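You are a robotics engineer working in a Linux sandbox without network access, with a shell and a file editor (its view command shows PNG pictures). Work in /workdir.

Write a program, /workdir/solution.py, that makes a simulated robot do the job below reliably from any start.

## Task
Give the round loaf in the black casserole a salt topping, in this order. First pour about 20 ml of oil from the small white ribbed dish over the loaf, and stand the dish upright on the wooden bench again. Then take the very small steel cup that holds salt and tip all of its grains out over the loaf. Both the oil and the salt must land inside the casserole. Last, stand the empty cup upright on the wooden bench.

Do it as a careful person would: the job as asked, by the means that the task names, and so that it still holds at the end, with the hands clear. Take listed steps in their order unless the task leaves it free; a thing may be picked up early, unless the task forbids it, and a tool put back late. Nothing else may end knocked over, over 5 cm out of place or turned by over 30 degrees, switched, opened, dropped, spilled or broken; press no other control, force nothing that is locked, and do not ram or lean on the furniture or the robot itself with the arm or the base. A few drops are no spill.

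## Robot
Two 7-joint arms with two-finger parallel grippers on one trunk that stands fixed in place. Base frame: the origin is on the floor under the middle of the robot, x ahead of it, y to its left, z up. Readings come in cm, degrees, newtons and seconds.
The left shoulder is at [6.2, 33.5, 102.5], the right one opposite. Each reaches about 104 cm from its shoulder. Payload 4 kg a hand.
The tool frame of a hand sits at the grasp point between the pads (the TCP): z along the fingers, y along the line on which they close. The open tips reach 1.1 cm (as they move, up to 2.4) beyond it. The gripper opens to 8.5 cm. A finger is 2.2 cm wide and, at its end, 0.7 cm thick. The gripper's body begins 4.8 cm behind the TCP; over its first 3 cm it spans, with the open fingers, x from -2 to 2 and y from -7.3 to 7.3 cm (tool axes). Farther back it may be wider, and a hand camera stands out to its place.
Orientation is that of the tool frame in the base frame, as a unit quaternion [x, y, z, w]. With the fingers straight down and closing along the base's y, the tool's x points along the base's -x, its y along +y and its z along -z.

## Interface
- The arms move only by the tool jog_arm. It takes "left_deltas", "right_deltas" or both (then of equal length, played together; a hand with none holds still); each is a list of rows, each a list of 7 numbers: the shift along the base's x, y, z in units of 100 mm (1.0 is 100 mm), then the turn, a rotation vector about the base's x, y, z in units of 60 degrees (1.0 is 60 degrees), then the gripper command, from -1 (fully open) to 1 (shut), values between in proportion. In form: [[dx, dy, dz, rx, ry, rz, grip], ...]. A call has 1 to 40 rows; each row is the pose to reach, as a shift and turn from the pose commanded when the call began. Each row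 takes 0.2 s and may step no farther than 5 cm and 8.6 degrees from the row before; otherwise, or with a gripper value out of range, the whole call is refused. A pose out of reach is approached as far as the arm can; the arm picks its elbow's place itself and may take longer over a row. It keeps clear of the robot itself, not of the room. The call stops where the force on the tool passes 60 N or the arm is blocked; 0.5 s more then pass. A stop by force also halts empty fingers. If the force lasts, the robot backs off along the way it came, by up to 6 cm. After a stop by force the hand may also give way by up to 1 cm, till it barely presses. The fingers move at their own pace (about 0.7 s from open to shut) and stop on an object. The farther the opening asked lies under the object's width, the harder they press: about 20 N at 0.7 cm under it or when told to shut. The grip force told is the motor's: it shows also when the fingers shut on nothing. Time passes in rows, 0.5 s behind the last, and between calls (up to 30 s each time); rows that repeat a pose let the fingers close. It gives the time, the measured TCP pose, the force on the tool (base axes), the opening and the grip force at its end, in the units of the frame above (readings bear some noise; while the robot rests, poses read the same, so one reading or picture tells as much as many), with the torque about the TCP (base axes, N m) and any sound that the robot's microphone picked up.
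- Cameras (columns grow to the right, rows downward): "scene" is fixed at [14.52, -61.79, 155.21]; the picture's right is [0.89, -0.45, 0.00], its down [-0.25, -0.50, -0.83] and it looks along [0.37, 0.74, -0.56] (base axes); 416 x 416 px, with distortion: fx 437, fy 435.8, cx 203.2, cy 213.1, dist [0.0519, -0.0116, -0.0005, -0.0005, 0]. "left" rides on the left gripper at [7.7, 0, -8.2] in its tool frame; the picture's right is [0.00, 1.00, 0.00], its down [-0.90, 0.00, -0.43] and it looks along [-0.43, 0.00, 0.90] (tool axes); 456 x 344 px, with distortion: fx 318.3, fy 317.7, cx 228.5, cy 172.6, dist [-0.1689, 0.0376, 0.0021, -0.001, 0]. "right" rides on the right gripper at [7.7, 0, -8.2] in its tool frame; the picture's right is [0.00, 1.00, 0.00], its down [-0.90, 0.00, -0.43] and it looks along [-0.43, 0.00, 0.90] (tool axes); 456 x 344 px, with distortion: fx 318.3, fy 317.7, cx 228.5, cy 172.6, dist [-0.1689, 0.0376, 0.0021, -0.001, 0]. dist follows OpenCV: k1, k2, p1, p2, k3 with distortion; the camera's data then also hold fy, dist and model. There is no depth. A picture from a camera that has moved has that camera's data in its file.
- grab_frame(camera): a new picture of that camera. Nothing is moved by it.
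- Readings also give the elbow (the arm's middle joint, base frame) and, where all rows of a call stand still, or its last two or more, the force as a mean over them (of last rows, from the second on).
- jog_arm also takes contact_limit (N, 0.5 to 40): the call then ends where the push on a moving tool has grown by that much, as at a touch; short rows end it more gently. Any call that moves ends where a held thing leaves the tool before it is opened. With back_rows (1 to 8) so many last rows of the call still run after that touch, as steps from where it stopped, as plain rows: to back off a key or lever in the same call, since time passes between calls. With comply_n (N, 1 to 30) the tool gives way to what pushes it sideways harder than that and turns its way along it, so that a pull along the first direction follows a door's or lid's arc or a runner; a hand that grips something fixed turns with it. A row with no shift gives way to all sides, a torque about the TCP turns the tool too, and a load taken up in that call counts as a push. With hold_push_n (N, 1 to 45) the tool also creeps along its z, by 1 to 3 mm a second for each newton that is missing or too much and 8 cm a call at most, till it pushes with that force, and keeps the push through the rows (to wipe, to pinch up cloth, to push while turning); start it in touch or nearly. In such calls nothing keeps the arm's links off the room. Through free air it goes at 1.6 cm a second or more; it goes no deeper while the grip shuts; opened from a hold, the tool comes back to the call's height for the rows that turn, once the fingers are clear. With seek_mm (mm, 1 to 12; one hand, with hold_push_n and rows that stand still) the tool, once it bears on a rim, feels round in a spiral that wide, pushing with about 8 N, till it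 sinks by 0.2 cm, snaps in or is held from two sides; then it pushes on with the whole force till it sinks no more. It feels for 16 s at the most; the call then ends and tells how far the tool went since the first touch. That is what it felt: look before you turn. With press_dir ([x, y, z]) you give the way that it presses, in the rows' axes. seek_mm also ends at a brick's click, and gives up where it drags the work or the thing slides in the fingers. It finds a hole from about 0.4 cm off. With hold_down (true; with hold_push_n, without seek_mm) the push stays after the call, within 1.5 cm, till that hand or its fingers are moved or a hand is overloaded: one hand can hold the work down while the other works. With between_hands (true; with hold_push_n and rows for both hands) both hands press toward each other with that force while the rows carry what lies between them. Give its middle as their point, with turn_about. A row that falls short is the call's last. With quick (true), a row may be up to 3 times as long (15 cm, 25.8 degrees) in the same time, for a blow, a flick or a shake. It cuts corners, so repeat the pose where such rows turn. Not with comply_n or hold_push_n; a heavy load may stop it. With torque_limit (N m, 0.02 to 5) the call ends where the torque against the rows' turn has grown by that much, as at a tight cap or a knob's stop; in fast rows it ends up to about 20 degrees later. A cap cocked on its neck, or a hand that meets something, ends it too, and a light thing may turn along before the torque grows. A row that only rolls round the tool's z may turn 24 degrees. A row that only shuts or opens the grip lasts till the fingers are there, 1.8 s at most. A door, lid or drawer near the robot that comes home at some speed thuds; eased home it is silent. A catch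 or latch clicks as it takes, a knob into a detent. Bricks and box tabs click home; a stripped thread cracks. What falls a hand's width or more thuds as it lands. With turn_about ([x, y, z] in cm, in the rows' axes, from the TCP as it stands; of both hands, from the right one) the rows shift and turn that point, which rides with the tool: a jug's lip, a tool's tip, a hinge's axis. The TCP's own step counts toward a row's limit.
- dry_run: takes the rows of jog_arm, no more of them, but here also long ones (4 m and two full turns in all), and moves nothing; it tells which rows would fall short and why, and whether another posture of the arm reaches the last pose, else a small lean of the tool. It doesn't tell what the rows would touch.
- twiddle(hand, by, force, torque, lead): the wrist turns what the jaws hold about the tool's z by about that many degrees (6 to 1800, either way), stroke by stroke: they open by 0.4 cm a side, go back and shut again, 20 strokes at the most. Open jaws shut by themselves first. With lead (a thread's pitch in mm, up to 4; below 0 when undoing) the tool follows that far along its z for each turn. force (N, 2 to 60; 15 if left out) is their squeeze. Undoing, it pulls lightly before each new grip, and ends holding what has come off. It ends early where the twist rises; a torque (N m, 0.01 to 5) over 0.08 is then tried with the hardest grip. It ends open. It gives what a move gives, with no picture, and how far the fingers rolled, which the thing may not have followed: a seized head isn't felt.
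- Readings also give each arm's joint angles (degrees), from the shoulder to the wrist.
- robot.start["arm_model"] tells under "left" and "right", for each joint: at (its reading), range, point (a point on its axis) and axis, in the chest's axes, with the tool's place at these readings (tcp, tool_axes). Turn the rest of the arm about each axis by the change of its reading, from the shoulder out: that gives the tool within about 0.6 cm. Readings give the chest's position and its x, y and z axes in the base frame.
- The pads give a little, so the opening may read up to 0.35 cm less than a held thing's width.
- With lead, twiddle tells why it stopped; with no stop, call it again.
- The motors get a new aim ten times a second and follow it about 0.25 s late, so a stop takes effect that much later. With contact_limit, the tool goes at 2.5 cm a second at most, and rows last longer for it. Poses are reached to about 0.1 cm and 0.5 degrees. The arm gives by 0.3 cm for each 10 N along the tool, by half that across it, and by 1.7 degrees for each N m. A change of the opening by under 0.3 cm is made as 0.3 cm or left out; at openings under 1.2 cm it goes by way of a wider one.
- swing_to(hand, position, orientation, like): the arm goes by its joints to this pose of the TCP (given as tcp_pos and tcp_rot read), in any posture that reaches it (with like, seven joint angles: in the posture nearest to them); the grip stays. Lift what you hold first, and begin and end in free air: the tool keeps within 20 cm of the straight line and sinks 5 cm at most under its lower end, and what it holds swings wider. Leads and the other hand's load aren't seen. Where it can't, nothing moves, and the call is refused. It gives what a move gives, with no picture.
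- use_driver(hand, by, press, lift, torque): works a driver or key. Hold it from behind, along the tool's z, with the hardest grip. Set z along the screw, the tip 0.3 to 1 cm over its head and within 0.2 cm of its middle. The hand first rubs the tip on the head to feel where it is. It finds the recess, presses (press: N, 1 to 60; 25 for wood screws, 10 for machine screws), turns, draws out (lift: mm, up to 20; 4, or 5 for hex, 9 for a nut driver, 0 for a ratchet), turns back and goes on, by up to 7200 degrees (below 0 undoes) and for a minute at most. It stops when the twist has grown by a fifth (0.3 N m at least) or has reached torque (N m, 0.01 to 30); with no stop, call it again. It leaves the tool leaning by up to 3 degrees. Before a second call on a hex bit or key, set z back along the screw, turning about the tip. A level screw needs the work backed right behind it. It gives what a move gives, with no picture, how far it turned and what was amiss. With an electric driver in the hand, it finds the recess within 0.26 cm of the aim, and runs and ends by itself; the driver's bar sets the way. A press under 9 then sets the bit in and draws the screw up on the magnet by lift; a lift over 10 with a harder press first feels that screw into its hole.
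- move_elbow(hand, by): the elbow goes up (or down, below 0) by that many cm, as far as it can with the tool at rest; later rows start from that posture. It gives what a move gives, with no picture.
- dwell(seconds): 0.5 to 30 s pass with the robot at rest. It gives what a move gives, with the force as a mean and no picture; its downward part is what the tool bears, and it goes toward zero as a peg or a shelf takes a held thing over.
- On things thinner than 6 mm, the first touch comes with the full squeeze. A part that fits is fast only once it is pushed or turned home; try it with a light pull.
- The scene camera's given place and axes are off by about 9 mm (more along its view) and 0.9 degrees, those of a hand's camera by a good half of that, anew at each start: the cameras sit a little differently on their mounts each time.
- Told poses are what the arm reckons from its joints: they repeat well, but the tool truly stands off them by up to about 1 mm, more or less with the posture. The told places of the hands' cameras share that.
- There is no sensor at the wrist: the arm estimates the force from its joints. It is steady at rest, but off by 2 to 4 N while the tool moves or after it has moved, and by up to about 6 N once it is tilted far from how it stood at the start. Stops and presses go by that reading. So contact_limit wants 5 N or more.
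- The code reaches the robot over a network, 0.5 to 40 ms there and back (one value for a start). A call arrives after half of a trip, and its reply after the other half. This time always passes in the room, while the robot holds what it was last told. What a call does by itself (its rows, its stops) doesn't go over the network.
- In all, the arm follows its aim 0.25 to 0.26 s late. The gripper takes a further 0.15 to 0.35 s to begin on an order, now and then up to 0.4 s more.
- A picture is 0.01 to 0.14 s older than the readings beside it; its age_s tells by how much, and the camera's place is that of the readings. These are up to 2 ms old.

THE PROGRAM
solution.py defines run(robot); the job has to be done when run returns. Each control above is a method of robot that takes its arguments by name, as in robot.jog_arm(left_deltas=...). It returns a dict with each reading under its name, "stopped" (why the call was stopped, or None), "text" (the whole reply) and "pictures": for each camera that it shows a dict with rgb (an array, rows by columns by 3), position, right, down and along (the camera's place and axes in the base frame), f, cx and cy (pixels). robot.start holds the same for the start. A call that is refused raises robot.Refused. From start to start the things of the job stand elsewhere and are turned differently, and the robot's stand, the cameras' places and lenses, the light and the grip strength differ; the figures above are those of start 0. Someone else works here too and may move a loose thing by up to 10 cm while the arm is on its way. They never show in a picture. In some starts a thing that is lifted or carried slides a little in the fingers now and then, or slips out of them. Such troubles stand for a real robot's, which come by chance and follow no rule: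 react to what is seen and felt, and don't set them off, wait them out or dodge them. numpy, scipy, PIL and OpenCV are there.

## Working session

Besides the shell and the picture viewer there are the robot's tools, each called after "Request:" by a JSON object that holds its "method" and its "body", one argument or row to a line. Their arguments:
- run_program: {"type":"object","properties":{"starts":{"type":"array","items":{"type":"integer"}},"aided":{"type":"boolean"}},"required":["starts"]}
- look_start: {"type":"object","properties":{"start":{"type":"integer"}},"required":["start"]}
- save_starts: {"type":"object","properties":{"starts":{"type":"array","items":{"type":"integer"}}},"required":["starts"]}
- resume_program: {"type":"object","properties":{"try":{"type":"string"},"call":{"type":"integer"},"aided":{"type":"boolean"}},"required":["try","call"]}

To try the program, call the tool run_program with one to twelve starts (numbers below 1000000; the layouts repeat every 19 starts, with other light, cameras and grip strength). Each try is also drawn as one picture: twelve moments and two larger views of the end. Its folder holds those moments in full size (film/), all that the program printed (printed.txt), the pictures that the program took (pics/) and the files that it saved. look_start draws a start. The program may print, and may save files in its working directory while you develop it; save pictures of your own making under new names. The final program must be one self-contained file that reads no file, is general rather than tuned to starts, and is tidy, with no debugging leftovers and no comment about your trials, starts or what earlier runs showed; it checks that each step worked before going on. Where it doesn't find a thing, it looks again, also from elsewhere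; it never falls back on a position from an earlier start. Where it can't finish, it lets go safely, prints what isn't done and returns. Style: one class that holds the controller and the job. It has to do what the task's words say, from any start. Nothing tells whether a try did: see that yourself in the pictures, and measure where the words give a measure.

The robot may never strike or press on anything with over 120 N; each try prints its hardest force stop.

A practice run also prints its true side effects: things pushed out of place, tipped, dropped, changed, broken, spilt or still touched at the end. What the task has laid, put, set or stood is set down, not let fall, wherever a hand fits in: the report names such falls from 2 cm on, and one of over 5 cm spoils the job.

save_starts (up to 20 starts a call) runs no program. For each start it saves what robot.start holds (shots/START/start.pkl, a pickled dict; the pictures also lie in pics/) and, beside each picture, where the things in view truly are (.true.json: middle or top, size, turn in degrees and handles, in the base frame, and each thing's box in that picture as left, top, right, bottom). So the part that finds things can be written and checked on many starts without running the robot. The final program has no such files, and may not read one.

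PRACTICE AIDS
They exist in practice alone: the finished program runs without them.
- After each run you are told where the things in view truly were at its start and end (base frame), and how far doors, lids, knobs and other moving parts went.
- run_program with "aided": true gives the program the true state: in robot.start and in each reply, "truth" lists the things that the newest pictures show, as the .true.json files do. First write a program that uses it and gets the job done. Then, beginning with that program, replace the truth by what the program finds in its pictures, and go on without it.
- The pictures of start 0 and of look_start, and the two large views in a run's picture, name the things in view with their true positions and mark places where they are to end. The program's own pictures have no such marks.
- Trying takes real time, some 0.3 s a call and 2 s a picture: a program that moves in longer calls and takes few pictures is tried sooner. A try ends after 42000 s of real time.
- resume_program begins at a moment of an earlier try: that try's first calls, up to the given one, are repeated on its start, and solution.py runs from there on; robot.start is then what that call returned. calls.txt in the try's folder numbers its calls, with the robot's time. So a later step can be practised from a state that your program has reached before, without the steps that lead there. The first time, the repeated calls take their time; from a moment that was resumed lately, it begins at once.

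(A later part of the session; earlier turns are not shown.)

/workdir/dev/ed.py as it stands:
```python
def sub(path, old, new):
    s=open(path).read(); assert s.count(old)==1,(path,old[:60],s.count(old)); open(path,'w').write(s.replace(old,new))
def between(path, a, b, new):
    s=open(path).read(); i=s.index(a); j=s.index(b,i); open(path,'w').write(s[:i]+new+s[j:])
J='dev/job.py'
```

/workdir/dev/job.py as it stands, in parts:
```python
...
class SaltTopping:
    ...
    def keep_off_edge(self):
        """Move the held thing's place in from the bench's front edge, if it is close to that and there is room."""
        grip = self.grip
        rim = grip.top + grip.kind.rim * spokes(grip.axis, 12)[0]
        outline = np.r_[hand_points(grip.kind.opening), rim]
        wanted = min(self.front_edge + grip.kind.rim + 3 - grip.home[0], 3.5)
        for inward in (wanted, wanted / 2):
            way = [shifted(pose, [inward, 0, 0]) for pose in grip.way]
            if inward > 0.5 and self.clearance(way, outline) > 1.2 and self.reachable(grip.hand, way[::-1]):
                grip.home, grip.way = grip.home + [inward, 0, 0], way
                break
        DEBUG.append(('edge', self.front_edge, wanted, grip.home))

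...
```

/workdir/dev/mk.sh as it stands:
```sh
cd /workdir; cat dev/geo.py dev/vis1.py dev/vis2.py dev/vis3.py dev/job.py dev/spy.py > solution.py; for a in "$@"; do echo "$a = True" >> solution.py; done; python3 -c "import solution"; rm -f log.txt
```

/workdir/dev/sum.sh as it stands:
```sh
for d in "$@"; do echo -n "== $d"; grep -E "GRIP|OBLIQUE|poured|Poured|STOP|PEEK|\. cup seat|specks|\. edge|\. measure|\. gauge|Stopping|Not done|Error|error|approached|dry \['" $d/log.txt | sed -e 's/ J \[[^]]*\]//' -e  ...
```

Request:
{"method": "run_program", "body": {
  "starts": [112,113,114,115,116,117,118,121,124,129]
}}

```text
start 112: the program crashed; ended at 13 s after 5 calls; force stops 0; side effects: none; picture: runs/034_start112/film.png
truly, at the start (base frame, cm): oil dish middle [57.0, -27.0, 89.3], turned 93.0 degrees; casserole middle [57.0, 7.0, 92.6], turned 0.0 degrees; steel measuring cup middle [46.8, 25.1, 88.5], turned 74.0 degrees; jar lid middle [50.4, 42.0, 102.7], turned -90.0 degrees; cream mug middle [61.0, 40.4, 102.5], turned 100.0 degrees; wide starter jar middle [50.4, 42.0, 95.2], turned -90.0 degrees; sourdough loaf middle [56.9, 7.0, 91.0]; small ribbed bowl lid middle [63.6, 36.9, 96.9], turned -90.0 degrees; process poster board middle [79.7, 0.6, 123.0], turned -90.0 degrees
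truly, at the end (base frame, cm): oil dish middle [57.0, -27.0, 89.3], turned 93.0 degrees; casserole middle [57.0, 7.0, 92.6], turned 0.0 degrees; timber bench top [63.0, -55.0, 87.0], turned -90.0 degrees; steel measuring cup middle [46.8, 25.1, 88.5], turned 74.0 degrees; recipe sign middle [76.6, -32.7, 104.0], turned -90.0 degrees; jar lid middle [50.4, 42.0, 102.7], turned -90.0 degrees; salt jar lid middle [56.7, -47.0, 94.7], turned -90.0 degrees; salt jar middle [56.7, -47.0, 91.1], turned -90.0 degrees; wide starter jar middle [50.4, 42.0, 95.2], turned -90.0 degrees; cream mug middle [61.0, 40.4, 102.5], turned 100.0 degrees; process poster board middle [79.7, 0.6, 123.0], turned -90.0 degrees; small ribbed bowl lid middle [63.6, 36.9, 96.9], turned -90.0 degrees; sourdough loaf middle [56.9, 7.0, 91.0]; small ribbed bowl middle [63.6, 36.9, 92.2], turned -90.0 degrees
Traceback (most recent call last):
  File "solution.py", line 1193, in run
    job.run()
    ~~~~~~~^^
  File "solution.py", line 564, in run
    self.do_oil(dish)
    ~~~~~~~~~~~^^^^^^
  File "solution.py", line 1184, in oil
    top = oblique(guess); do_oil(top); oblique(top)
  File "solution.py", line 1179, in oblique
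    if len(out) < 2 and job.clearance([job.overhead(pose), pose], 8.5) > 2 and job.reachable(hand, [job.overhead(pose), pose]):
                        ~~~~~~~~~~~~~^^^^^^^^^^^^^^^^^^^^^^^^^^^^^^^^^
  File "solution.py", line 744, in clearance
    points = np.vstack([place + outline @ axes.T
                                ~~~~~~~~^~~~~~~~
ValueError: matmul: Input operand 0 does not have enough dimensions (has 0, gufunc core with signature (n?,k),(k,m?)->(n?,m?) requires 1)

start 113: the program crashed; ended at 13 s after 5 calls; force stops 0; side effects: none; picture: runs/034_start113/film.png
truly, at the start (base frame, cm): oil dish middle [63.7, -17.0, 89.3], turned 137.0 degrees; casserole middle [62.0, 7.0, 92.6], turned 0.0 degrees; timber bench top [68.0, -55.0, 87.0], turned -90.0 degrees; steel measuring cup middle [50.2, 25.3, 88.5], turned -13.0 degrees; jar lid middle [55.4, 42.0, 102.7], turned -90.0 degrees; sourdough loaf middle [61.9, 7.0, 91.0]
truly, at the end (base frame, cm): oil dish middle [63.7, -17.0, 89.3], turned 137.0 degrees; casserole middle [62.0, 7.0, 92.6], turned 0.0 degrees; timber bench top [68.0, -55.0, 87.0], turned -90.0 degrees; steel measuring cup middle [50.2, 25.3, 88.5], turned -13.0 degrees; recipe sign middle [81.6, -32.7, 104.0], turned -90.0 degrees; jar lid middle [55.4, 42.0, 102.7], turned -90.0 degrees; process poster board middle [84.7, 0.6, 123.0], turned -90.0 degrees; sourdough loaf middle [61.9, 7.0, 91.0]; salt jar lid middle [61.7, -47.0, 94.7], turned -90.0 degrees; wide starter jar middle [55.4, 42.0, 95.2], turned -90.0 degrees; salt jar middle [61.7, -47.0, 91.1], turned -90.0 degrees; cream mug middle [66.0, 40.4, 102.5], turned 100.0 degrees; small ribbed bowl lid middle [68.6, 36.9, 96.9],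 turned -90.0 degrees
Traceback (most recent call last):
  File "solution.py", line 1193, in run
    job.run()
    ~~~~~~~^^
  File "solution.py", line 564, in run
    self.do_oil(dish)
    ~~~~~~~~~~~^^^^^^
  File "solution.py", line 1184, in oil
    top = oblique(guess); do_oil(top); oblique(top)
  File "solution.py", line 1179, in oblique
    if len(out) < 2 and job.clearance([job.overhead(pose), pose], 8.5) > 2 and job.reachable(hand, [job.overhead(pose), pose]):
                        ~~~~~~~~~~~~~^^^^^^^^^^^^^^^^^^^^^^^^^^^^^^^^^
  File "solution.py", line 744, in clearance
    points = np.vstack([place + outline @ axes.T
                                ~~~~~~~~^~~~~~~~
ValueError: matmul: Input operand 0 does not have enough dimensions (has 0, gufunc core with signature (n?,k),(k,m?)->(n?,m?) requires 1)

start 114: the program crashed; ended at 15 s after 5 calls; force stops 0; side effects: none; picture: runs/034_start114/film.png
truly, at the start (base frame, cm): oil dish middle [51.4, -25.1, 89.3], turned -65.0 degrees; casserole middle [57.0, 2.0, 92.6], turned 0.0 degrees; steel measuring cup middle [49.9, 26.3, 88.5], turned -107.0 degrees; jar lid middle [50.4, 37.0, 102.7], turned -90.0 degrees; cream mug middle [61.0, 35.4, 102.5], turned 100.0 degrees; sourdough loaf middle [56.9, 2.0, 91.0]; wide starter jar middle [50.4, 37.0, 95.2], turned -90.0 degrees; small ribbed bowl lid middle [63.6, 31.9, 96.9], turned -90.0 degrees; process poster board middle [79.7, -4.4, 123.0], turned -90.0 degrees
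truly, at the end (base frame, cm): oil dish middle [51.4, -25.1, 89.3], turned -65.0 degrees; casserole middle [57.0, 2.0, 92.6], turned 0.0 degrees; steel measuring cup middle [49.9, 26.3, 88.5], turned -107.0 degrees; jar lid middle [50.4, 37.0, 102.7], turned -90.0 degrees; recipe sign middle [76.6, -37.7, 104.0], turned -90.0 degrees; salt jar lid middle [56.7, -52.0, 94.7], turned -90.0 degrees; wide starter jar middle [50.4, 37.0, 95.2], turned -90.0 degrees; sourdough loaf middle [56.9, 2.0, 91.0]; cream mug middle [61.0, 35.4, 102.5], turned 100.0 degrees; salt jar middle [56.7, -52.0, 91.1], turned -90.0 degrees; process poster board middle [79.7, -4.4, 123.0], turned -90.0 degrees; small ribbed bowl lid middle [63.6, 31.9, 96.9], turned -90.0 degrees; small ribbed bowl middle [63.6, 31.9, 92.2], turned -90.0 degrees
Traceback (most recent call last):
  File "solution.py", line 1193, in run
    job.run()
    ~~~~~~~^^
  File "solution.py", line 564, in run
    self.do_oil(dish)
    ~~~~~~~~~~~^^^^^^
  File "solution.py", line 1184, in oil
    top = oblique(guess); do_oil(top); oblique(top)
  File "solution.py", line 1179, in oblique
    if len(out) < 2 and job.clearance([job.overhead(pose), pose], 8.5) > 2 and job.reachable(hand, [job.overhead(pose), pose]):
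                        ~~~~~~~~~~~~~^^^^^^^^^^^^^^^^^^^^^^^^^^^^^^^^^
  File "solution.py", line 744, in clearance
    points = np.vstack([place + outline @ axes.T
                                ~~~~~~~~^~~~~~~~
ValueError: matmul: Input operand 0 does not have enough dimensions (has 0, gufunc core with signature (n?,k),(k,m?)->(n?,m?) requires 1)

start 115: the program crashed; ended at 13 s after 5 calls; force stops 0; side effects: none; picture: runs/034_start115/film.png
truly, at the start (base frame, cm): oil dish middle [55.7, -13.8, 89.3], turned -70.0 degrees; casserole middle [52.0, 7.0, 92.6], turned 0.0 degrees; steel measuring cup middle [40.4, 31.0, 88.5], turned 25.0 degrees; jar lid middle [45.4, 42.0, 102.7], turned -90.0 degrees; cream mug middle [56.0, 40.4, 102.5], turned 100.0 degrees; wide starter jar middle [45.4, 42.0, 95.2], turned -90.0 degrees; sourdough loaf middle [51.9, 7.0, 91.0]; process poster board middle [74.7, 0.6, 123.0], turned -90.0 degrees; small ribbed bowl lid middle [58.6, 36.9, 96.9], turned -90.0 degrees; recipe sign middle [71.6, -32.7, 104.0], turned -90.0 degrees; small ribbed bowl middle [58.6, 36.9, 92.2], turned -90.0 degrees
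truly, at the end (base frame, cm): oil dish middle [55.7, -13.8, 89.3], turned -70.0 degrees; casserole middle [52.0, 7.0, 92.6], turned 0.0 degrees; steel measuring cup middle [40.4, 31.0, 88.5], turned 25.0 degrees; jar lid middle [45.4, 42.0, 102.7], turned -90.0 degrees; recipe sign middle [71.6, -32.7, 104.0], turned -90.0 degrees; process poster board middle [74.7, 0.6, 123.0], turned -90.0 degrees; sourdough loaf middle [51.9, 7.0, 91.0]; cream mug middle [56.0, 40.4, 102.5], turned 100.0 degrees; wide starter jar middle [45.4, 42.0, 95.2], turned -90.0 degrees; small ribbed bowl lid middle [58.6, 36.9, 96.9], turned -90.0 degrees; salt jar lid middle [51.7, -47.0, 94.7], turned -90.0 degrees; salt jar middle [51.7, -47.0, 91.1], turned -90.0 degrees; small ribbed bowl middle [58.6, 36.9, 92.2], turned -90.0 degrees
Traceback (most recent call last):
  File "solution.py", line 1193, in run
    job.run()
    ~~~~~~~^^
  File "solution.py", line 564, in run
    self.do_oil(dish)
    ~~~~~~~~~~~^^^^^^
  File "solution.py", line 1184, in oil
    top = oblique(guess); do_oil(top); oblique(top)
  File "solution.py", line 1179, in oblique
    if len(out) < 2 and job.clearance([job.overhead(pose), pose], 8.5) > 2 and job.reachable(hand, [job.overhead(pose), pose]):
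                        ~~~~~~~~~~~~~^^^^^^^^^^^^^^^^^^^^^^^^^^^^^^^^^
  File "solution.py", line 744, in clearance
    points = np.vstack([place + outline @ axes.T
                                ~~~~~~~~^~~~~~~~
ValueError: matmul: Input operand 0 does not have enough dimensions (has 0, gufunc core with signature (n?,k),(k,m?)->(n?,m?) requires 1)

start 116: the program crashed; ended at 13 s after 5 calls; force stops 0; side effects: none; picture: runs/034_start116/film.png
truly, at the start (base frame, cm): oil dish middle [49.5, -16.2, 89.3], turned -139.0 degrees; casserole middle [57.0, 12.0, 92.6], turned 0.0 degrees; timber bench top [63.0, -50.0, 87.0], turned -90.0 degrees; steel measuring cup middle [43.4, 28.9, 88.5], turned -82.0 degrees; jar lid middle [50.4, 47.0, 102.7], turned -90.0 degrees; sourdough loaf middle [56.9, 12.0, 91.0]; wide starter jar middle [50.4, 47.0, 95.2], turned -90.0 degrees; cream mug middle [61.0, 45.4, 102.5], turned 100.0 degrees; process poster board middle [79.7, 5.6, 123.0], turned -90.0 degrees
truly, at the end (base frame, cm): oil dish middle [49.5, -16.2, 89.3], turned -139.0 degrees; casserole middle [57.0, 12.0, 92.6], turned 0.0 degrees; timber bench top [63.0, -50.0, 87.0], turned -90.0 degrees; steel measuring cup middle [43.4, 28.9, 88.5], turned -82.0 degrees; jar lid middle [50.4, 47.0, 102.7], turned -90.0 degrees; recipe sign middle [76.6, -27.7, 104.0], turned -90.0 degrees; salt jar lid middle [56.7, -42.0, 94.7], turned -90.0 degrees; wide starter jar middle [50.4, 47.0, 95.2], turned -90.0 degrees; cream mug middle [61.0, 45.4, 102.5], turned 100.0 degrees; salt jar middle [56.7, -42.0, 91.1], turned -90.0 degrees; sourdough loaf middle [56.9, 12.0, 91.0]; small ribbed bowl lid middle [63.6, 41.9, 96.9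], turned -90.0 degrees; process poster board middle [79.7, 5.6, 123.0], turned -90.0 degrees; small ribbed bowl middle [63.6, 41.9, 92.2], turned -90.0 degrees
Traceback (most recent call last):
  File "solution.py", line 1193, in run
    job.run()
    ~~~~~~~^^
  File "solution.py", line 564, in run
    self.do_oil(dish)
    ~~~~~~~~~~~^^^^^^
  File "solution.py", line 1184, in oil
    top = oblique(guess); do_oil(top); oblique(top)
  File "solution.py", line 1179, in oblique
    if len(out) < 2 and job.clearance([job.overhead(pose), pose], 8.5) > 2 and job.reachable(hand, [job.overhead(pose), pose]):
                        ~~~~~~~~~~~~~^^^^^^^^^^^^^^^^^^^^^^^^^^^^^^^^^
  File "solution.py", line 744, in clearance
    points = np.vstack([place + outline @ axes.T
                                ~~~~~~~~^~~~~~~~
ValueError: matmul: Input operand 0 does not have enough dimensions (has 0, gufunc core with signature (n?,k),(k,m?)->(n?,m?) requires 1)

start 117: the program crashed; ended at 14 s after 5 calls; force stops 0; side effects: none; picture: runs/034_start117/film.png
truly, at the start (base frame, cm): oil dish middle [40.7, -22.7, 89.3], turned 35.0 degrees; casserole middle [52.0, 2.0, 92.6], turned 0.0 degrees; steel measuring cup middle [41.9, 24.4, 88.5], turned -80.0 degrees; jar lid middle [45.4, 37.0, 102.7], turned -90.0 degrees; cream mug middle [56.0, 35.4, 102.5], turned 100.0 degrees; sourdough loaf middle [51.9, 2.0, 91.0]; wide starter jar middle [45.4, 37.0, 95.2], turned -90.0 degrees; small ribbed bowl lid middle [58.6, 31.9, 96.9], turned -90.0 degrees; process poster board middle [74.7, -4.4, 123.0], turned -90.0 degrees
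truly, at the end (base frame, cm): oil dish middle [40.7, -22.7, 89.3], turned 35.0 degrees; casserole middle [52.0, 2.0, 92.6], turned 0.0 degrees; steel measuring cup middle [41.9, 24.4, 88.5], turned -80.0 degrees; jar lid middle [45.4, 37.0, 102.7], turned -90.0 degrees; wide starter jar middle [45.4, 37.0, 95.2], turned -90.0 degrees; cream mug middle [56.0, 35.4, 102.5], turned 100.0 degrees; recipe sign middle [71.6, -37.7, 104.0], turned -90.0 degrees; sourdough loaf middle [51.9, 2.0, 91.0]; small ribbed bowl lid middle [58.6, 31.9, 96.9], turned -90.0 degrees; salt jar middle [51.7, -52.0, 91.1], turned -90.0 degrees; small ribbed bowl middle [58.6, 31.9, 92.2], turned -90.0 degrees; process poster board middle [74.7, -4.4, 123.0], turned -90.0 degrees
Traceback (most recent call last):
  File "solution.py", line 1193, in run
    job.run()
    ~~~~~~~^^
  File "solution.py", line 564, in run
    self.do_oil(dish)
    ~~~~~~~~~~~^^^^^^
  File "solution.py", line 1184, in oil
    top = oblique(guess); do_oil(top); oblique(top)
  File "solution.py", line 1179, in oblique
    if len(out) < 2 and job.clearance([job.overhead(pose), pose], 8.5) > 2 and job.reachable(hand, [job.overhead(pose), pose]):
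                        ~~~~~~~~~~~~~^^^^^^^^^^^^^^^^^^^^^^^^^^^^^^^^^
  File "solution.py", line 744, in clearance
    points = np.vstack([place + outline @ axes.T
                                ~~~~~~~~^~~~~~~~
ValueError: matmul: Input operand 0 does not have enough dimensions (has 0, gufunc core with signature (n?,k),(k,m?)->(n?,m?) requires 1)

start 118: the program crashed; ended at 14 s after 5 calls; force stops 0; side effects: none; picture: runs/034_start118/film.png
truly, at the start (base frame, cm): oil dish middle [53.2, -35.3, 89.3], turned -103.0 degrees; casserole middle [57.0, 7.0, 92.6], turned 0.0 degrees; steel measuring cup middle [45.6, 31.2, 88.5], turned -121.0 degrees; jar lid middle [50.4, 42.0, 102.7], turned -90.0 degrees; sourdough loaf middle [56.9, 7.0, 91.0]; cream mug middle [61.0, 40.4, 102.5], turned 100.0 degrees; wide starter jar middle [50.4, 42.0, 95.2], turned -90.0 degrees; small ribbed bowl lid middle [63.6, 36.9, 96.9], turned -90.0 degrees
truly, at the end (base frame, cm): oil dish middle [53.2, -35.3, 89.3], turned -103.0 degrees; casserole middle [57.0, 7.0, 92.6], turned 0.0 degrees; timber bench top [63.0, -55.0, 87.0], turned -90.0 degrees; steel measuring cup middle [45.6, 31.2, 88.5], turned -121.0 degrees; salt jar lid middle [56.7, -47.0, 94.7], turned -90.0 degrees; recipe sign middle [76.6, -32.7, 104.0], turned -90.0 degrees; salt jar middle [56.7, -47.0, 91.1], turned -90.0 degrees; jar lid middle [50.4, 42.0, 102.7], turned -90.0 degrees; wide starter jar middle [50.4, 42.0, 95.2], turned -90.0 degrees; cream mug middle [61.0, 40.4, 102.5], turned 100.0 degrees; small ribbed bowl lid middle [63.6, 36.9, 96.9], turned -90.0 degrees; flour tub middle [57.6, -74.2, 95.9], turned -95.0 degrees; small ribbed bowl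 middle [63.6, 36.9, 92.2], turned -90.0 degrees
Traceback (most recent call last):
  File "solution.py", line 1193, in run
    job.run()
    ~~~~~~~^^
  File "solution.py", line 564, in run
    self.do_oil(dish)
    ~~~~~~~~~~~^^^^^^
  File "solution.py", line 1184, in oil
    top = oblique(guess); do_oil(top); oblique(top)
  File "solution.py", line 1179, in oblique
    if len(out) < 2 and job.clearance([job.overhead(pose), pose], 8.5) > 2 and job.reachable(hand, [job.overhead(pose), pose]):
                        ~~~~~~~~~~~~~^^^^^^^^^^^^^^^^^^^^^^^^^^^^^^^^^
  File "solution.py", line 744, in clearance
    points = np.vstack([place + outline @ axes.T
                                ~~~~~~~~^~~~~~~~
ValueError: matmul: Input operand 0 does not have enough dimensions (has 0, gufunc core with signature (n?,k),(k,m?)->(n?,m?) requires 1)

start 121: the program crashed; ended at 14 s after 7 calls; force stops 0; side effects: none; picture: runs/034_start121/film.png
truly, at the start (base frame, cm): oil dish middle [66.5, -24.2, 89.3], turned 135.0 degrees; casserole middle [62.0, 12.0, 92.6], turned 0.0 degrees; timber bench top [68.0, -50.0, 87.0], turned -90.0 degrees; steel measuring cup middle [55.7, 31.8, 88.5], turned 111.0 degrees; jar lid middle [55.4, 47.0, 102.7], turned -90.0 degrees; sourdough loaf middle [61.9, 12.0, 91.0]
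truly, at the end (base frame, cm): oil dish middle [66.5, -24.2, 89.3], turned 135.0 degrees; casserole middle [62.0, 12.0, 92.6], turned 0.0 degrees; timber bench top [68.0, -50.0, 87.0], turned -90.0 degrees; steel measuring cup middle [55.7, 31.8, 88.5], turned 111.0 degrees; recipe sign middle [81.6, -27.7, 104.0], turned -90.0 degrees; salt jar lid middle [61.7, -42.0, 94.7], turned -90.0 degrees; salt jar middle [61.7, -42.0, 91.1], turned -90.0 degrees; jar lid middle [55.4, 47.0, 102.7], turned -90.0 degrees; wide starter jar middle [55.4, 47.0, 95.2], turned -90.0 degrees; process poster board middle [84.7, 5.6, 123.0], turned -90.0 degrees; cream mug middle [66.0, 45.4, 102.5], turned 100.0 degrees; sourdough loaf middle [61.9, 12.0, 91.0]; small sieve middle [55.7, -66.6, 106.5], turned -149.0 degrees; red box lid middle [67.5, -66.9, 109.5], turned -95.0 degrees; small bran box middle [67.5, -66.9, 107.4], turned -95.0 degrees; small ribbed bowl lid middle [68.6, 41.9, 96.9], turned -90.0 degrees
Traceback (most recent call last):
  File "solution.py", line 1193, in run
    job.run()
    ~~~~~~~^^
  File "solution.py", line 564, in run
    self.do_oil(dish)
    ~~~~~~~~~~~^^^^^^
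  File "solution.py", line 1184, in oil
    top = oblique(guess); do_oil(top); oblique(top)
  File "solution.py", line 1179, in oblique
    if len(out) < 2 and job.clearance([job.overhead(pose), pose], 8.5) > 2 and job.reachable(hand, [job.overhead(pose), pose]):
                        ~~~~~~~~~~~~~^^^^^^^^^^^^^^^^^^^^^^^^^^^^^^^^^
  File "solution.py", line 744, in clearance
    points = np.vstack([place + outline @ axes.T
                                ~~~~~~~~^~~~~~~~
ValueError: matmul: Input operand 0 does not have enough dimensions (has 0, gufunc core with signature (n?,k),(k,m?)->(n?,m?) requires 1)

start 124: the program crashed; ended at 12 s after 5 calls; force stops 0; side effects: none; picture: runs/034_start124/film.png
truly, at the start (base frame, cm): oil dish middle [42.7, -10.2, 89.3], turned 78.0 degrees; casserole middle [52.0, 12.0, 92.6], turned 0.0 degrees; timber bench top [58.0, -50.0, 87.0], turned -90.0 degrees; steel measuring cup middle [38.6, 30.7, 88.5], turned -95.0 degrees; jar lid middle [45.4, 47.0, 102.7], turned -90.0 degrees; cream mug middle [56.0, 45.4, 102.5], turned 100.0 degrees; process poster board middle [74.7, 5.6, 123.0], turned -90.0 degrees; sourdough loaf middle [51.9, 12.0, 91.0]; wide starter jar middle [45.4, 47.0, 95.2], turned -90.0 degrees; recipe sign middle [71.6, -27.7, 104.0], turned -90.0 degrees; small ribbed bowl lid middle [58.6, 41.9, 96.9], turned -90.0 degrees
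truly, at the end (base frame, cm): oil dish middle [42.7, -10.2, 89.3], turned 78.0 degrees; casserole middle [52.0, 12.0, 92.6], turned 0.0 degrees; timber bench top [58.0, -50.0, 87.0], turned -90.0 degrees; steel measuring cup middle [38.6, 30.7, 88.5], turned -95.0 degrees; jar lid middle [45.4, 47.0, 102.7], turned -90.0 degrees; cream mug middle [56.0, 45.4, 102.5], turned 100.0 degrees; wide starter jar middle [45.4, 47.0, 95.2], turned -90.0 degrees; sourdough loaf middle [51.9, 12.0, 91.0]; recipe sign middle [71.6, -27.7, 104.0], turned -90.0 degrees; small ribbed bowl lid middle [58.6, 41.9, 96.9], turned -90.0 degrees; salt jar lid middle [51.7, -42.0, 94.7], turned -90.0 degrees; process poster board middle [74.7, 5.6, 123.0], turned -90.0 degrees; small ribbed bowl middle [58.6, 41.9, 92.2], turned -90.0 degrees; salt jar middle [51.7, -42.0, 91.1], turned -90.0 degrees
Traceback (most recent call last):
  File "solution.py", line 1193, in run
    job.run()
    ~~~~~~~^^
  File "solution.py", line 564, in run
    self.do_oil(dish)
    ~~~~~~~~~~~^^^^^^
  File "solution.py", line 1184, in oil
    top = oblique(guess); do_oil(top); oblique(top)
  File "solution.py", line 1179, in oblique
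    if len(out) < 2 and job.clearance([job.overhead(pose), pose], 8.5) > 2 and job.reachable(hand, [job.overhead(pose), pose]):
                        ~~~~~~~~~~~~~^^^^^^^^^^^^^^^^^^^^^^^^^^^^^^^^^
  File "solution.py", line 744, in clearance
    points = np.vstack([place + outline @ axes.T
                                ~~~~~~~~^~~~~~~~
ValueError: matmul: Input operand 0 does not have enough dimensions (has 0, gufunc core with signature (n?,k),(k,m?)->(n?,m?) requires 1)

start 129: the program crashed; ended at 13 s after 5 calls; force stops 0; side effects: none; picture: runs/034_start129/film.png
truly, at the start (base frame, cm): oil dish middle [47.7, -20.2, 89.3], turned -180.0 degrees; casserole middle [57.0, 7.0, 92.6], turned 0.0 degrees; timber bench top [63.0, -55.0, 87.0], turned -90.0 degrees; steel measuring cup middle [42.2, 26.5, 88.5], turned -4.0 degrees; jar lid middle [50.4, 42.0, 102.7], turned -90.0 degrees; wide starter jar middle [50.4, 42.0, 95.2], turned -90.0 degrees; cream mug middle [61.0, 40.4, 102.5], turned 100.0 degrees; sourdough loaf middle [56.9, 7.0, 91.0]; small ribbed bowl lid middle [63.6, 36.9, 96.9], turned -90.0 degrees; process poster board middle [79.7, 0.6, 123.0], turned -90.0 degrees
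truly, at the end (base frame, cm): oil dish middle [47.7, -20.2, 89.3], turned -180.0 degrees; casserole middle [57.0, 7.0, 92.6], turned 0.0 degrees; timber bench top [63.0, -55.0, 87.0], turned -90.0 degrees; steel measuring cup middle [42.2, 26.5, 88.5], turned -4.0 degrees; jar lid middle [50.4, 42.0, 102.7], turned -90.0 degrees; recipe sign middle [76.6, -32.7, 104.0], turned -90.0 degrees; wide starter jar middle [50.4, 42.0, 95.2], turned -90.0 degrees; salt jar lid middle [56.7, -47.0, 94.7], turned -90.0 degrees; cream mug middle [61.0, 40.4, 102.5], turned 100.0 degrees; salt jar middle [56.7, -47.0, 91.1], turned -90.0 degrees; sourdough loaf middle [56.9, 7.0, 91.0]; small ribbed bowl lid middle [63.6, 36.9, 96.9], turned -90.0 degrees; process poster board middle [79.7, 0.6, 123.0], turned -90.0 degrees; small ribbed bowl middle [63.6, 36.9, 92.2], turned -90.0 degrees
Traceback (most recent call last):
  File "solution.py", line 1193, in run
    job.run()
    ~~~~~~~^^
  File "solution.py", line 564, in run
    self.do_oil(dish)
    ~~~~~~~~~~~^^^^^^
  File "solution.py", line 1184, in oil
    top = oblique(guess); do_oil(top); oblique(top)
  File "solution.py", line 1179, in oblique
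    if len(out) < 2 and job.clearance([job.overhead(pose), pose], 8.5) > 2 and job.reachable(hand, [job.overhead(pose), pose]):
                        ~~~~~~~~~~~~~^^^^^^^^^^^^^^^^^^^^^^^^^^^^^^^^^
  File "solution.py", line 744, in clearance
    points = np.vstack([place + outline @ axes.T
                                ~~~~~~~~^~~~~~~~
ValueError: matmul: Input operand 0 does not have enough dimensions (has 0, gufunc core with signature (n?,k),(k,m?)->(n?,m?) requires 1)
```

```bash
cd /workdir && sed -i 's/pose\], 8.5) > 2/pose], hand_points(8.5)) > 2/' dev/spy.py && grep -n "clearance(" dev/spy.py dev/job.py | cut -c1-170 && sh dev/mk.sh OBLIQUE
```

```text
dev/spy.py:52:            if len(out) < 2 and job.clearance([job.overhead(pose), pose], hand_points(8.5)) > 2 and job.reachable(hand, [job.overhead(pose), pose]):
dev/job.py:215:    def clearance(self, way, outline):
dev/job.py:257:            grip.room = self.clearance(grip.way, hand_points(kind.opening))
dev/job.py:344:            if inward > 0.5 and self.clearance(way, outline) > 1.2 and self.reachable(grip.hand, way[::-1]):
dev/job.py:353:        room = self.clearance(way, hand_points(grip.kind.opening))
dev/job.py:533:            if self.clearance(poses, hand_points(1)) > 1 and self.reachable(grip.hand, poses):
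dev/job.py:570:            if self.clearance([high, low], hand_points(self.opening(hand))) > 1.5 and self.reachable(hand, [low]):
```

Request:
{"method": "run_program", "body": {
  "starts": [129]
}}

```text
start 129: the program ran to its end; ended at 246 s after 140 calls; force stops 0; side effects: none; picture: runs/035_start129/film.png
truly, at the start (base frame, cm): oil dish middle [47.7, -20.2, 89.3], turned -180.0 degrees; casserole middle [57.0, 7.0, 92.6], turned 0.0 degrees; timber bench top [63.0, -55.0, 87.0], turned -90.0 degrees; steel measuring cup middle [42.2, 26.5, 88.5], turned -4.0 degrees; jar lid middle [50.4, 42.0, 102.7], turned -90.0 degrees; wide starter jar middle [50.4, 42.0, 95.2], turned -90.0 degrees; cream mug middle [61.0, 40.4, 102.5], turned 100.0 degrees; sourdough loaf middle [56.9, 7.0, 91.0]; small ribbed bowl lid middle [63.6, 36.9, 96.9], turned -90.0 degrees; process poster board middle [79.7, 0.6, 123.0], turned -90.0 degrees
truly, at the end (base frame, cm): oil dish middle [47.6, -20.3, 89.3], turned -180.0 degrees; casserole middle [57.0, 7.0, 92.6], turned 0.0 degrees; timber bench top [63.0, -55.0, 87.0], turned -90.0 degrees; steel measuring cup middle [43.8, 26.1, 88.5], turned -8.0 degrees; jar lid middle [50.4, 42.0, 102.7], turned -90.0 degrees; wide starter jar middle [50.4, 42.0, 95.2], turned -90.0 degrees; cream mug middle [61.0, 40.4, 102.5], turned 100.0 degrees; salt jar lid middle [56.7, -47.0, 94.7], turned -90.0 degrees; small sieve middle [50.7, -71.6, 106.5], turned -149.0 degrees; small ribbed bowl lid middle [63.6, 36.9, 96.9], turned -90.0 degrees; salt jar middle [56.7, -47.0, 91.1], turned -90.0 degrees; red box lid middle [62.5, -71.9, 109.5], turned -95.0 degrees; small ribbed bowl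 middle [63.6, 36.9, 92.2], turned -90.0 degrees; flour tub lid middle [57.6, -74.2, 104.7], turned -95.0 degrees
OBLIQUE [74.6, 73.5]
Poured 20.4 ml of oil; the dish stands on the bench.
OBLIQUE [53.9, 52.2]
The salt is tipped out; the empty cup stands on the bench.
Done.
```

```bash
cd /workdir && sh dev/sum.sh runs/035_*
```

```text
== runs/035_start129specks 0.72 0.32; OBLIQUE [74.6, 73.5]; 
oil dish [ 47.68 -20.24 91.56] 74.0 az 15 side -1 room 11.59 w 0.8 force 29.5; measure 0.97 0.7 77.47; gauge 0.94 0.83 [ 2.15 -0.13] 72.71; gauge 0.95 0.98 [ 1.64 -0.04] 73.37; gauge 1.0 0.8 [ 1.9 -0.11] 73.79; gauge 1.0 0.84 [-1.15 -0.01] 58.94; poured 34.05 14.85; gauge 1.0 0.82 [-1.16 0.02] 53.44; poured 35.46 20.35; edge 38.43 -1.94 [ 47.62 -20.29 91.56]; measure 1.0 0.73 55.77; Poured 20.4 ml of oil; the dish stands on the bench.; OBLIQUE [53.9, 52.2]; specks 0.65 0.23; 
salt cup [42.25 26.5 89.9 ] 0 az -24 side -1 room 5.38 w 0.84 force 29.8; cup seat 1.0 0.33 3.71; cup seat 1.0 0.41 5.0; edge 38.26 1.74 [43.94 26.3 90.09]; cup seat 0.97 0.4 5.73; cup seat 1.0 0.34 6.23; specks 0.03 0.23; specks 0.04 0.14; 
```

```bash
cd /workdir && python3 - <<'EOF'
exec(open('dev/ed.py').read())
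sub(J,"grip.kind.rim + 3 - grip.home[0], 3.5)","grip.kind.rim + 4 - grip.home[0], 3.0)")
EOF
sh dev/mk.sh OBLIQUE
```

```text
(no output)
```

Request:
{"method": "run_program", "body": {
  "starts": [112,113,114,115,116,117,118,124]
}}

```text
start 112: the program ran to its end; ended at 341 s after 195 calls; force stops 0; side effects: none; picture: runs/036_start112/film.png
truly, at the start (base frame, cm): oil dish middle [57.0, -27.0, 89.3], turned 93.0 degrees; casserole middle [57.0, 7.0, 92.6], turned 0.0 degrees; steel measuring cup middle [46.8, 25.1, 88.5], turned 74.0 degrees; jar lid middle [50.4, 42.0, 102.7], turned -90.0 degrees; cream mug middle [61.0, 40.4, 102.5], turned 100.0 degrees; wide starter jar middle [50.4, 42.0, 95.2], turned -90.0 degrees; sourdough loaf middle [56.9, 7.0, 91.0]; small ribbed bowl lid middle [63.6, 36.9, 96.9], turned -90.0 degrees; process poster board middle [79.7, 0.6, 123.0], turned -90.0 degrees
truly, at the end (base frame, cm): oil dish middle [57.1, -27.0, 89.3], turned 95.0 degrees; casserole middle [57.0, 7.0, 92.6], turned 0.0 degrees; steel measuring cup middle [46.4, 24.5, 88.5], turned 72.0 degrees; jar lid middle [50.4, 42.0, 102.7], turned -90.0 degrees; wide starter jar middle [50.4, 42.0, 95.2], turned -90.0 degrees; cream mug middle [61.0, 40.4, 102.5], turned 100.0 degrees; salt jar lid middle [56.7, -47.0, 94.7], turned -90.0 degrees; small ribbed bowl lid middle [63.6, 36.9, 96.9], turned -90.0 degrees; salt jar middle [56.7, -47.0, 91.1], turned -90.0 degrees; small ribbed bowl middle [63.6, 36.9, 92.2], turned -90.0 degrees; flour tub lid middle [57.6, -74.2, 104.7], turned -95.0 degrees
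OBLIQUE [69.7, 69.2]
Poured 21.1 ml of oil; the dish stands on the bench.
OBLIQUE [48.2, 47.6]
The salt is tipped out; the empty cup stands on the bench.
Done.

start 113: the program ran to its end; ended at 325 s after 189 calls; force stops 0; side effects: none; picture: runs/036_start113/film.png
truly, at the start (base frame, cm): oil dish middle [63.7, -17.0, 89.3], turned 137.0 degrees; casserole middle [62.0, 7.0, 92.6], turned 0.0 degrees; timber bench top [68.0, -55.0, 87.0], turned -90.0 degrees; steel measuring cup middle [50.2, 25.3, 88.5], turned -13.0 degrees; jar lid middle [55.4, 42.0, 102.7], turned -90.0 degrees; sourdough loaf middle [61.9, 7.0, 91.0]
truly, at the end (base frame, cm): oil dish middle [63.8, -17.1, 89.3], turned 138.0 degrees; casserole middle [62.0, 7.0, 92.6], turned 0.0 degrees; timber bench top [68.0, -55.0, 87.0], turned -90.0 degrees; steel measuring cup middle [50.1, 24.8, 88.5], turned -15.0 degrees; jar lid middle [55.4, 42.0, 102.7], turned -90.0 degrees; wide starter jar middle [55.4, 42.0, 95.2], turned -90.0 degrees; cream mug middle [66.0, 40.4, 102.5], turned 100.0 degrees; salt jar lid middle [61.7, -47.0, 94.7], turned -90.0 degrees; small sieve middle [55.7, -71.6, 106.5], turned -149.0 degrees; salt jar middle [61.7, -47.0, 91.1], turned -90.0 degrees; small ribbed bowl lid middle [68.6, 36.9, 96.9], turned -90.0 degrees
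OBLIQUE [77.9, 77.9]
Poured 20.4 ml of oil; the dish stands on the bench.
OBLIQUE [57.2, 57.5]
The salt is tipped out; the empty cup stands on the bench.
Done.

start 114: the program ran to its end; ended at 218 s after 124 calls; force stops 0; side effects: none; picture: runs/036_start114/film.png
truly, at the start (base frame, cm): oil dish middle [51.4, -25.1, 89.3], turned -65.0 degrees; casserole middle [57.0, 2.0, 92.6], turned 0.0 degrees; steel measuring cup middle [49.9, 26.3, 88.5], turned -107.0 degrees; jar lid middle [50.4, 37.0, 102.7], turned -90.0 degrees; cream mug middle [61.0, 35.4, 102.5], turned 100.0 degrees; sourdough loaf middle [56.9, 2.0, 91.0]; wide starter jar middle [50.4, 37.0, 95.2], turned -90.0 degrees; small ribbed bowl lid middle [63.6, 31.9, 96.9], turned -90.0 degrees; process poster board middle [79.7, -4.4, 123.0], turned -90.0 degrees
truly, at the end (base frame, cm): oil dish middle [51.4, -25.2, 89.3], turned -64.0 degrees; casserole middle [57.0, 2.0, 92.6], turned 0.0 degrees; steel measuring cup middle [49.9, 26.0, 88.5], turned -105.0 degrees; jar lid middle [50.4, 37.0, 102.7], turned -90.0 degrees; wide starter jar middle [50.4, 37.0, 95.2], turned -90.0 degrees; cream mug middle [61.0, 35.4, 102.5], turned 100.0 degrees; salt jar lid middle [56.7, -52.0, 94.7], turned -90.0 degrees; small ribbed bowl lid middle [63.6, 31.9, 96.9], turned -90.0 degrees; salt jar middle [56.7, -52.0, 91.1], turned -90.0 degrees; recipe sign middle [76.6, -37.7, 104.0], turned -90.0 degrees; small ribbed bowl middle [63.6, 31.9, 92.2], turned -90.0 degrees
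OBLIQUE [77.9]
Poured 19.4 ml of oil; the dish stands on the bench.
OBLIQUE [58.9]
The salt is tipped out; the empty cup stands on the bench.
Done.

start 115: the program ran to its end; ended at 220 s after 128 calls; force stops 0; side effects: none; picture: runs/036_start115/film.png
truly, at the start (base frame, cm): oil dish middle [55.7, -13.8, 89.3], turned -70.0 degrees; casserole middle [52.0, 7.0, 92.6], turned 0.0 degrees; steel measuring cup middle [40.4, 31.0, 88.5], turned 25.0 degrees; jar lid middle [45.4, 42.0, 102.7], turned -90.0 degrees; cream mug middle [56.0, 40.4, 102.5], turned 100.0 degrees; wide starter jar middle [45.4, 42.0, 95.2], turned -90.0 degrees; sourdough loaf middle [51.9, 7.0, 91.0]; process poster board middle [74.7, 0.6, 123.0], turned -90.0 degrees; small ribbed bowl lid middle [58.6, 36.9, 96.9], turned -90.0 degrees; recipe sign middle [71.6, -32.7, 104.0], turned -90.0 degrees; small ribbed bowl middle [58.6, 36.9, 92.2], turned -90.0 degrees
truly, at the end (base frame, cm): oil dish middle [55.6, -13.9, 89.3], turned -69.0 degrees; casserole middle [52.0, 7.0, 92.6], turned 0.0 degrees; timber bench top [58.0, -55.0, 87.0], turned -90.0 degrees; steel measuring cup middle [40.5, 30.7, 88.5], turned 25.0 degrees; jar lid middle [45.4, 42.0, 102.7], turned -90.0 degrees; cream mug middle [56.0, 40.4, 102.5], turned 100.0 degrees; wide starter jar middle [45.4, 42.0, 95.2], turned -90.0 degrees; salt jar lid middle [51.7, -47.0, 94.7], turned -90.0 degrees; small ribbed bowl lid middle [58.6, 36.9, 96.9], turned -90.0 degrees; salt jar middle [51.7, -47.0, 91.1], turned -90.0 degrees; small ribbed bowl middle [58.6, 36.9, 92.2], turned -90.0 degrees; recipe sign middle [71.6, -32.7, 104.0], turned -90.0 degrees; flour tub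 lid middle [52.6, -74.2, 104.7], turned -95.0 degrees
OBLIQUE [83.4]
Poured 20.1 ml of oil; the dish stands on the bench.
OBLIQUE [63.1]
The salt is tipped out; the empty cup stands on the bench.
Done.

start 116: the program ran to its end; ended at 193 s after 137 calls; force stops 0; side effects: none; picture: runs/036_start116/film.png
truly, at the start (base frame, cm): oil dish middle [49.5, -16.2, 89.3], turned -139.0 degrees; casserole middle [57.0, 12.0, 92.6], turned 0.0 degrees; timber bench top [63.0, -50.0, 87.0], turned -90.0 degrees; steel measuring cup middle [43.4, 28.9, 88.5], turned -82.0 degrees; jar lid middle [50.4, 47.0, 102.7], turned -90.0 degrees; sourdough loaf middle [56.9, 12.0, 91.0]; wide starter jar middle [50.4, 47.0, 95.2], turned -90.0 degrees; cream mug middle [61.0, 45.4, 102.5], turned 100.0 degrees; process poster board middle [79.7, 5.6, 123.0], turned -90.0 degrees
truly, at the end (base frame, cm): oil dish middle [49.7, -16.2, 89.3], turned -139.0 degrees; casserole middle [57.0, 12.0, 92.6], turned 0.0 degrees; timber bench top [63.0, -50.0, 87.0], turned -90.0 degrees; steel measuring cup middle [44.7, 29.0, 88.5], turned -91.0 degrees; jar lid middle [50.4, 47.0, 102.7], turned -90.0 degrees; cream mug middle [61.0, 45.4, 102.5], turned 100.0 degrees; wide starter jar middle [50.4, 47.0, 95.2], turned -90.0 degrees; small ribbed bowl lid middle [63.6, 41.9, 96.9], turned -90.0 degrees; small ribbed bowl middle [63.6, 41.9, 92.2], turned -90.0 degrees; sourdough loaf middle [56.9, 12.0, 91.0]; small sieve middle [50.7, -66.6, 106.5], turned -149.0 degrees; salt jar lid middle [56.7, -42.0, 94.7], turned -90.0 degrees; salt jar middle [56.7, -42.0, 91.1], turned -90.0 degrees; red box lid middle [62.6, -66.9, 109.5], turned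 -95.0 degrees; flour tub lid middle [57.6, -69.2, 104.7], turned -95.0 degrees; small bran box middle [62.6, -66.9, 107.4], turned -95.0 degrees
OBLIQUE [78.5]
Poured 19.5 ml of oil; the dish stands on the bench.
OBLIQUE [58.8]
Stopping: the arm can't turn the cup over above the loaf
Not done: tip out the salt; stand the cup on the bench

start 117: the program ran to its end; ended at 244 s after 139 calls; force stops 0; side effects: none; picture: runs/036_start117/film.png
truly, at the start (base frame, cm): oil dish middle [40.7, -22.7, 89.3], turned 35.0 degrees; casserole middle [52.0, 2.0, 92.6], turned 0.0 degrees; steel measuring cup middle [41.9, 24.4, 88.5], turned -80.0 degrees; jar lid middle [45.4, 37.0, 102.7], turned -90.0 degrees; cream mug middle [56.0, 35.4, 102.5], turned 100.0 degrees; sourdough loaf middle [51.9, 2.0, 91.0]; wide starter jar middle [45.4, 37.0, 95.2], turned -90.0 degrees; small ribbed bowl lid middle [58.6, 31.9, 96.9], turned -90.0 degrees; process poster board middle [74.7, -4.4, 123.0], turned -90.0 degrees
truly, at the end (base frame, cm): oil dish middle [42.0, -22.7, 89.3], turned 34.0 degrees; casserole middle [52.0, 2.0, 92.6], turned 0.0 degrees; timber bench top [58.0, -60.0, 87.0], turned -90.0 degrees; steel measuring cup middle [41.7, 24.3, 88.5], turned -78.0 degrees; jar lid middle [45.4, 37.0, 102.7], turned -90.0 degrees; wide starter jar middle [45.4, 37.0, 95.2], turned -90.0 degrees; cream mug middle [56.0, 35.4, 102.5], turned 100.0 degrees; salt jar lid middle [51.7, -52.0, 94.7], turned -90.0 degrees; small ribbed bowl lid middle [58.6, 31.9, 96.9], turned -90.0 degrees; salt jar middle [51.7, -52.0, 91.1], turned -90.0 degrees; small ribbed bowl middle [58.6, 31.9, 92.2], turned -90.0 degrees
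OBLIQUE [80.9, 78.3]
Poured 19.3 ml of oil; the dish stands on the bench.
OBLIQUE [61.8, 59.4]
The salt is tipped out; the empty cup stands on the bench.
Done.

start 118: the program ran to its end; ended at 249 s after 138 calls; force stops 0; side effects: none; picture: runs/036_start118/film.png
truly, at the start (base frame, cm): oil dish middle [53.2, -35.3, 89.3], turned -103.0 degrees; casserole middle [57.0, 7.0, 92.6], turned 0.0 degrees; steel measuring cup middle [45.6, 31.2, 88.5], turned -121.0 degrees; jar lid middle [50.4, 42.0, 102.7], turned -90.0 degrees; sourdough loaf middle [56.9, 7.0, 91.0]; cream mug middle [61.0, 40.4, 102.5], turned 100.0 degrees; wide starter jar middle [50.4, 42.0, 95.2], turned -90.0 degrees; small ribbed bowl lid middle [63.6, 36.9, 96.9], turned -90.0 degrees
truly, at the end (base frame, cm): oil dish middle [53.4, -35.2, 89.3], turned -103.0 degrees; casserole middle [57.0, 7.0, 92.6], turned 0.0 degrees; steel measuring cup middle [45.7, 30.1, 88.5], turned -129.0 degrees; jar lid middle [50.4, 42.0, 102.7], turned -90.0 degrees; wide starter jar middle [50.4, 42.0, 95.2], turned -90.0 degrees; cream mug middle [61.0, 40.4, 102.5], turned 100.0 degrees; salt jar lid middle [56.7, -47.0, 94.7], turned -90.0 degrees; small ribbed bowl lid middle [63.6, 36.9, 96.9], turned -90.0 degrees; salt jar middle [56.7, -47.0, 91.1], turned -90.0 degrees; small ribbed bowl middle [63.6, 36.9, 92.2], turned -90.0 degrees; flour tub lid middle [57.6, -74.2, 104.7], turned -95.0 degrees
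OBLIQUE [76.9, 76.5]
Poured 20.3 ml of oil; the dish stands on the bench.
OBLIQUE [57.4, 57.8]
The salt is tipped out; the empty cup stands on the bench.
Done.

start 124: the program ran to its end; ended at 235 s after 139 calls; force stops 0; side effects: none; picture: runs/036_start124/film.png
truly, at the start (base frame, cm): oil dish middle [42.7, -10.2, 89.3], turned 78.0 degrees; casserole middle [52.0, 12.0, 92.6], turned 0.0 degrees; timber bench top [58.0, -50.0, 87.0], turned -90.0 degrees; steel measuring cup middle [38.6, 30.7, 88.5], turned -95.0 degrees; jar lid middle [45.4, 47.0, 102.7], turned -90.0 degrees; cream mug middle [56.0, 45.4, 102.5], turned 100.0 degrees; process poster board middle [74.7, 5.6, 123.0], turned -90.0 degrees; sourdough loaf middle [51.9, 12.0, 91.0]; wide starter jar middle [45.4, 47.0, 95.2], turned -90.0 degrees; recipe sign middle [71.6, -27.7, 104.0], turned -90.0 degrees; small ribbed bowl lid middle [58.6, 41.9, 96.9], turned -90.0 degrees
truly, at the end (base frame, cm): oil dish middle [42.7, -10.3, 89.3], turned 77.0 degrees; casserole middle [52.0, 12.0, 92.6], turned 0.0 degrees; timber bench top [58.0, -50.0, 87.0], turned -90.0 degrees; steel measuring cup middle [39.9, 30.3, 88.5], turned -106.0 degrees; jar lid middle [45.4, 47.0, 102.7], turned -90.0 degrees; cream mug middle [56.0, 45.4, 102.5], turned 100.0 degrees; small sieve middle [45.7, -66.6, 106.5], turned -149.0 degrees; wide starter jar middle [45.4, 47.0, 95.2], turned -90.0 degrees; salt jar lid middle [51.7, -42.0, 94.7], turned -90.0 degrees; small ribbed bowl lid middle [58.6, 41.9, 96.9], turned -90.0 degrees; red box lid middle [57.5, -66.9, 109.5], turned -95.0 degrees; salt jar middle [51.7, -42.0, 91.1], turned -90.0 degrees; flour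 tub lid middle [52.6, -69.2, 104.7], turned -95.0 degrees; small bran box middle [57.5, -66.9, 107.4], turned -95.0 degrees; small ribbed bowl middle [58.6, 41.9, 92.2], turned -90.0 degrees; recipe sign middle [71.6, -27.7, 104.0], turned -90.0 degrees
OBLIQUE [76.2, 75.9]
Poured 18.8 ml of oil; the dish stands on the bench.
OBLIQUE [57.9, 57.2]
The salt is tipped out; the empty cup stands on the bench.
Done.
```

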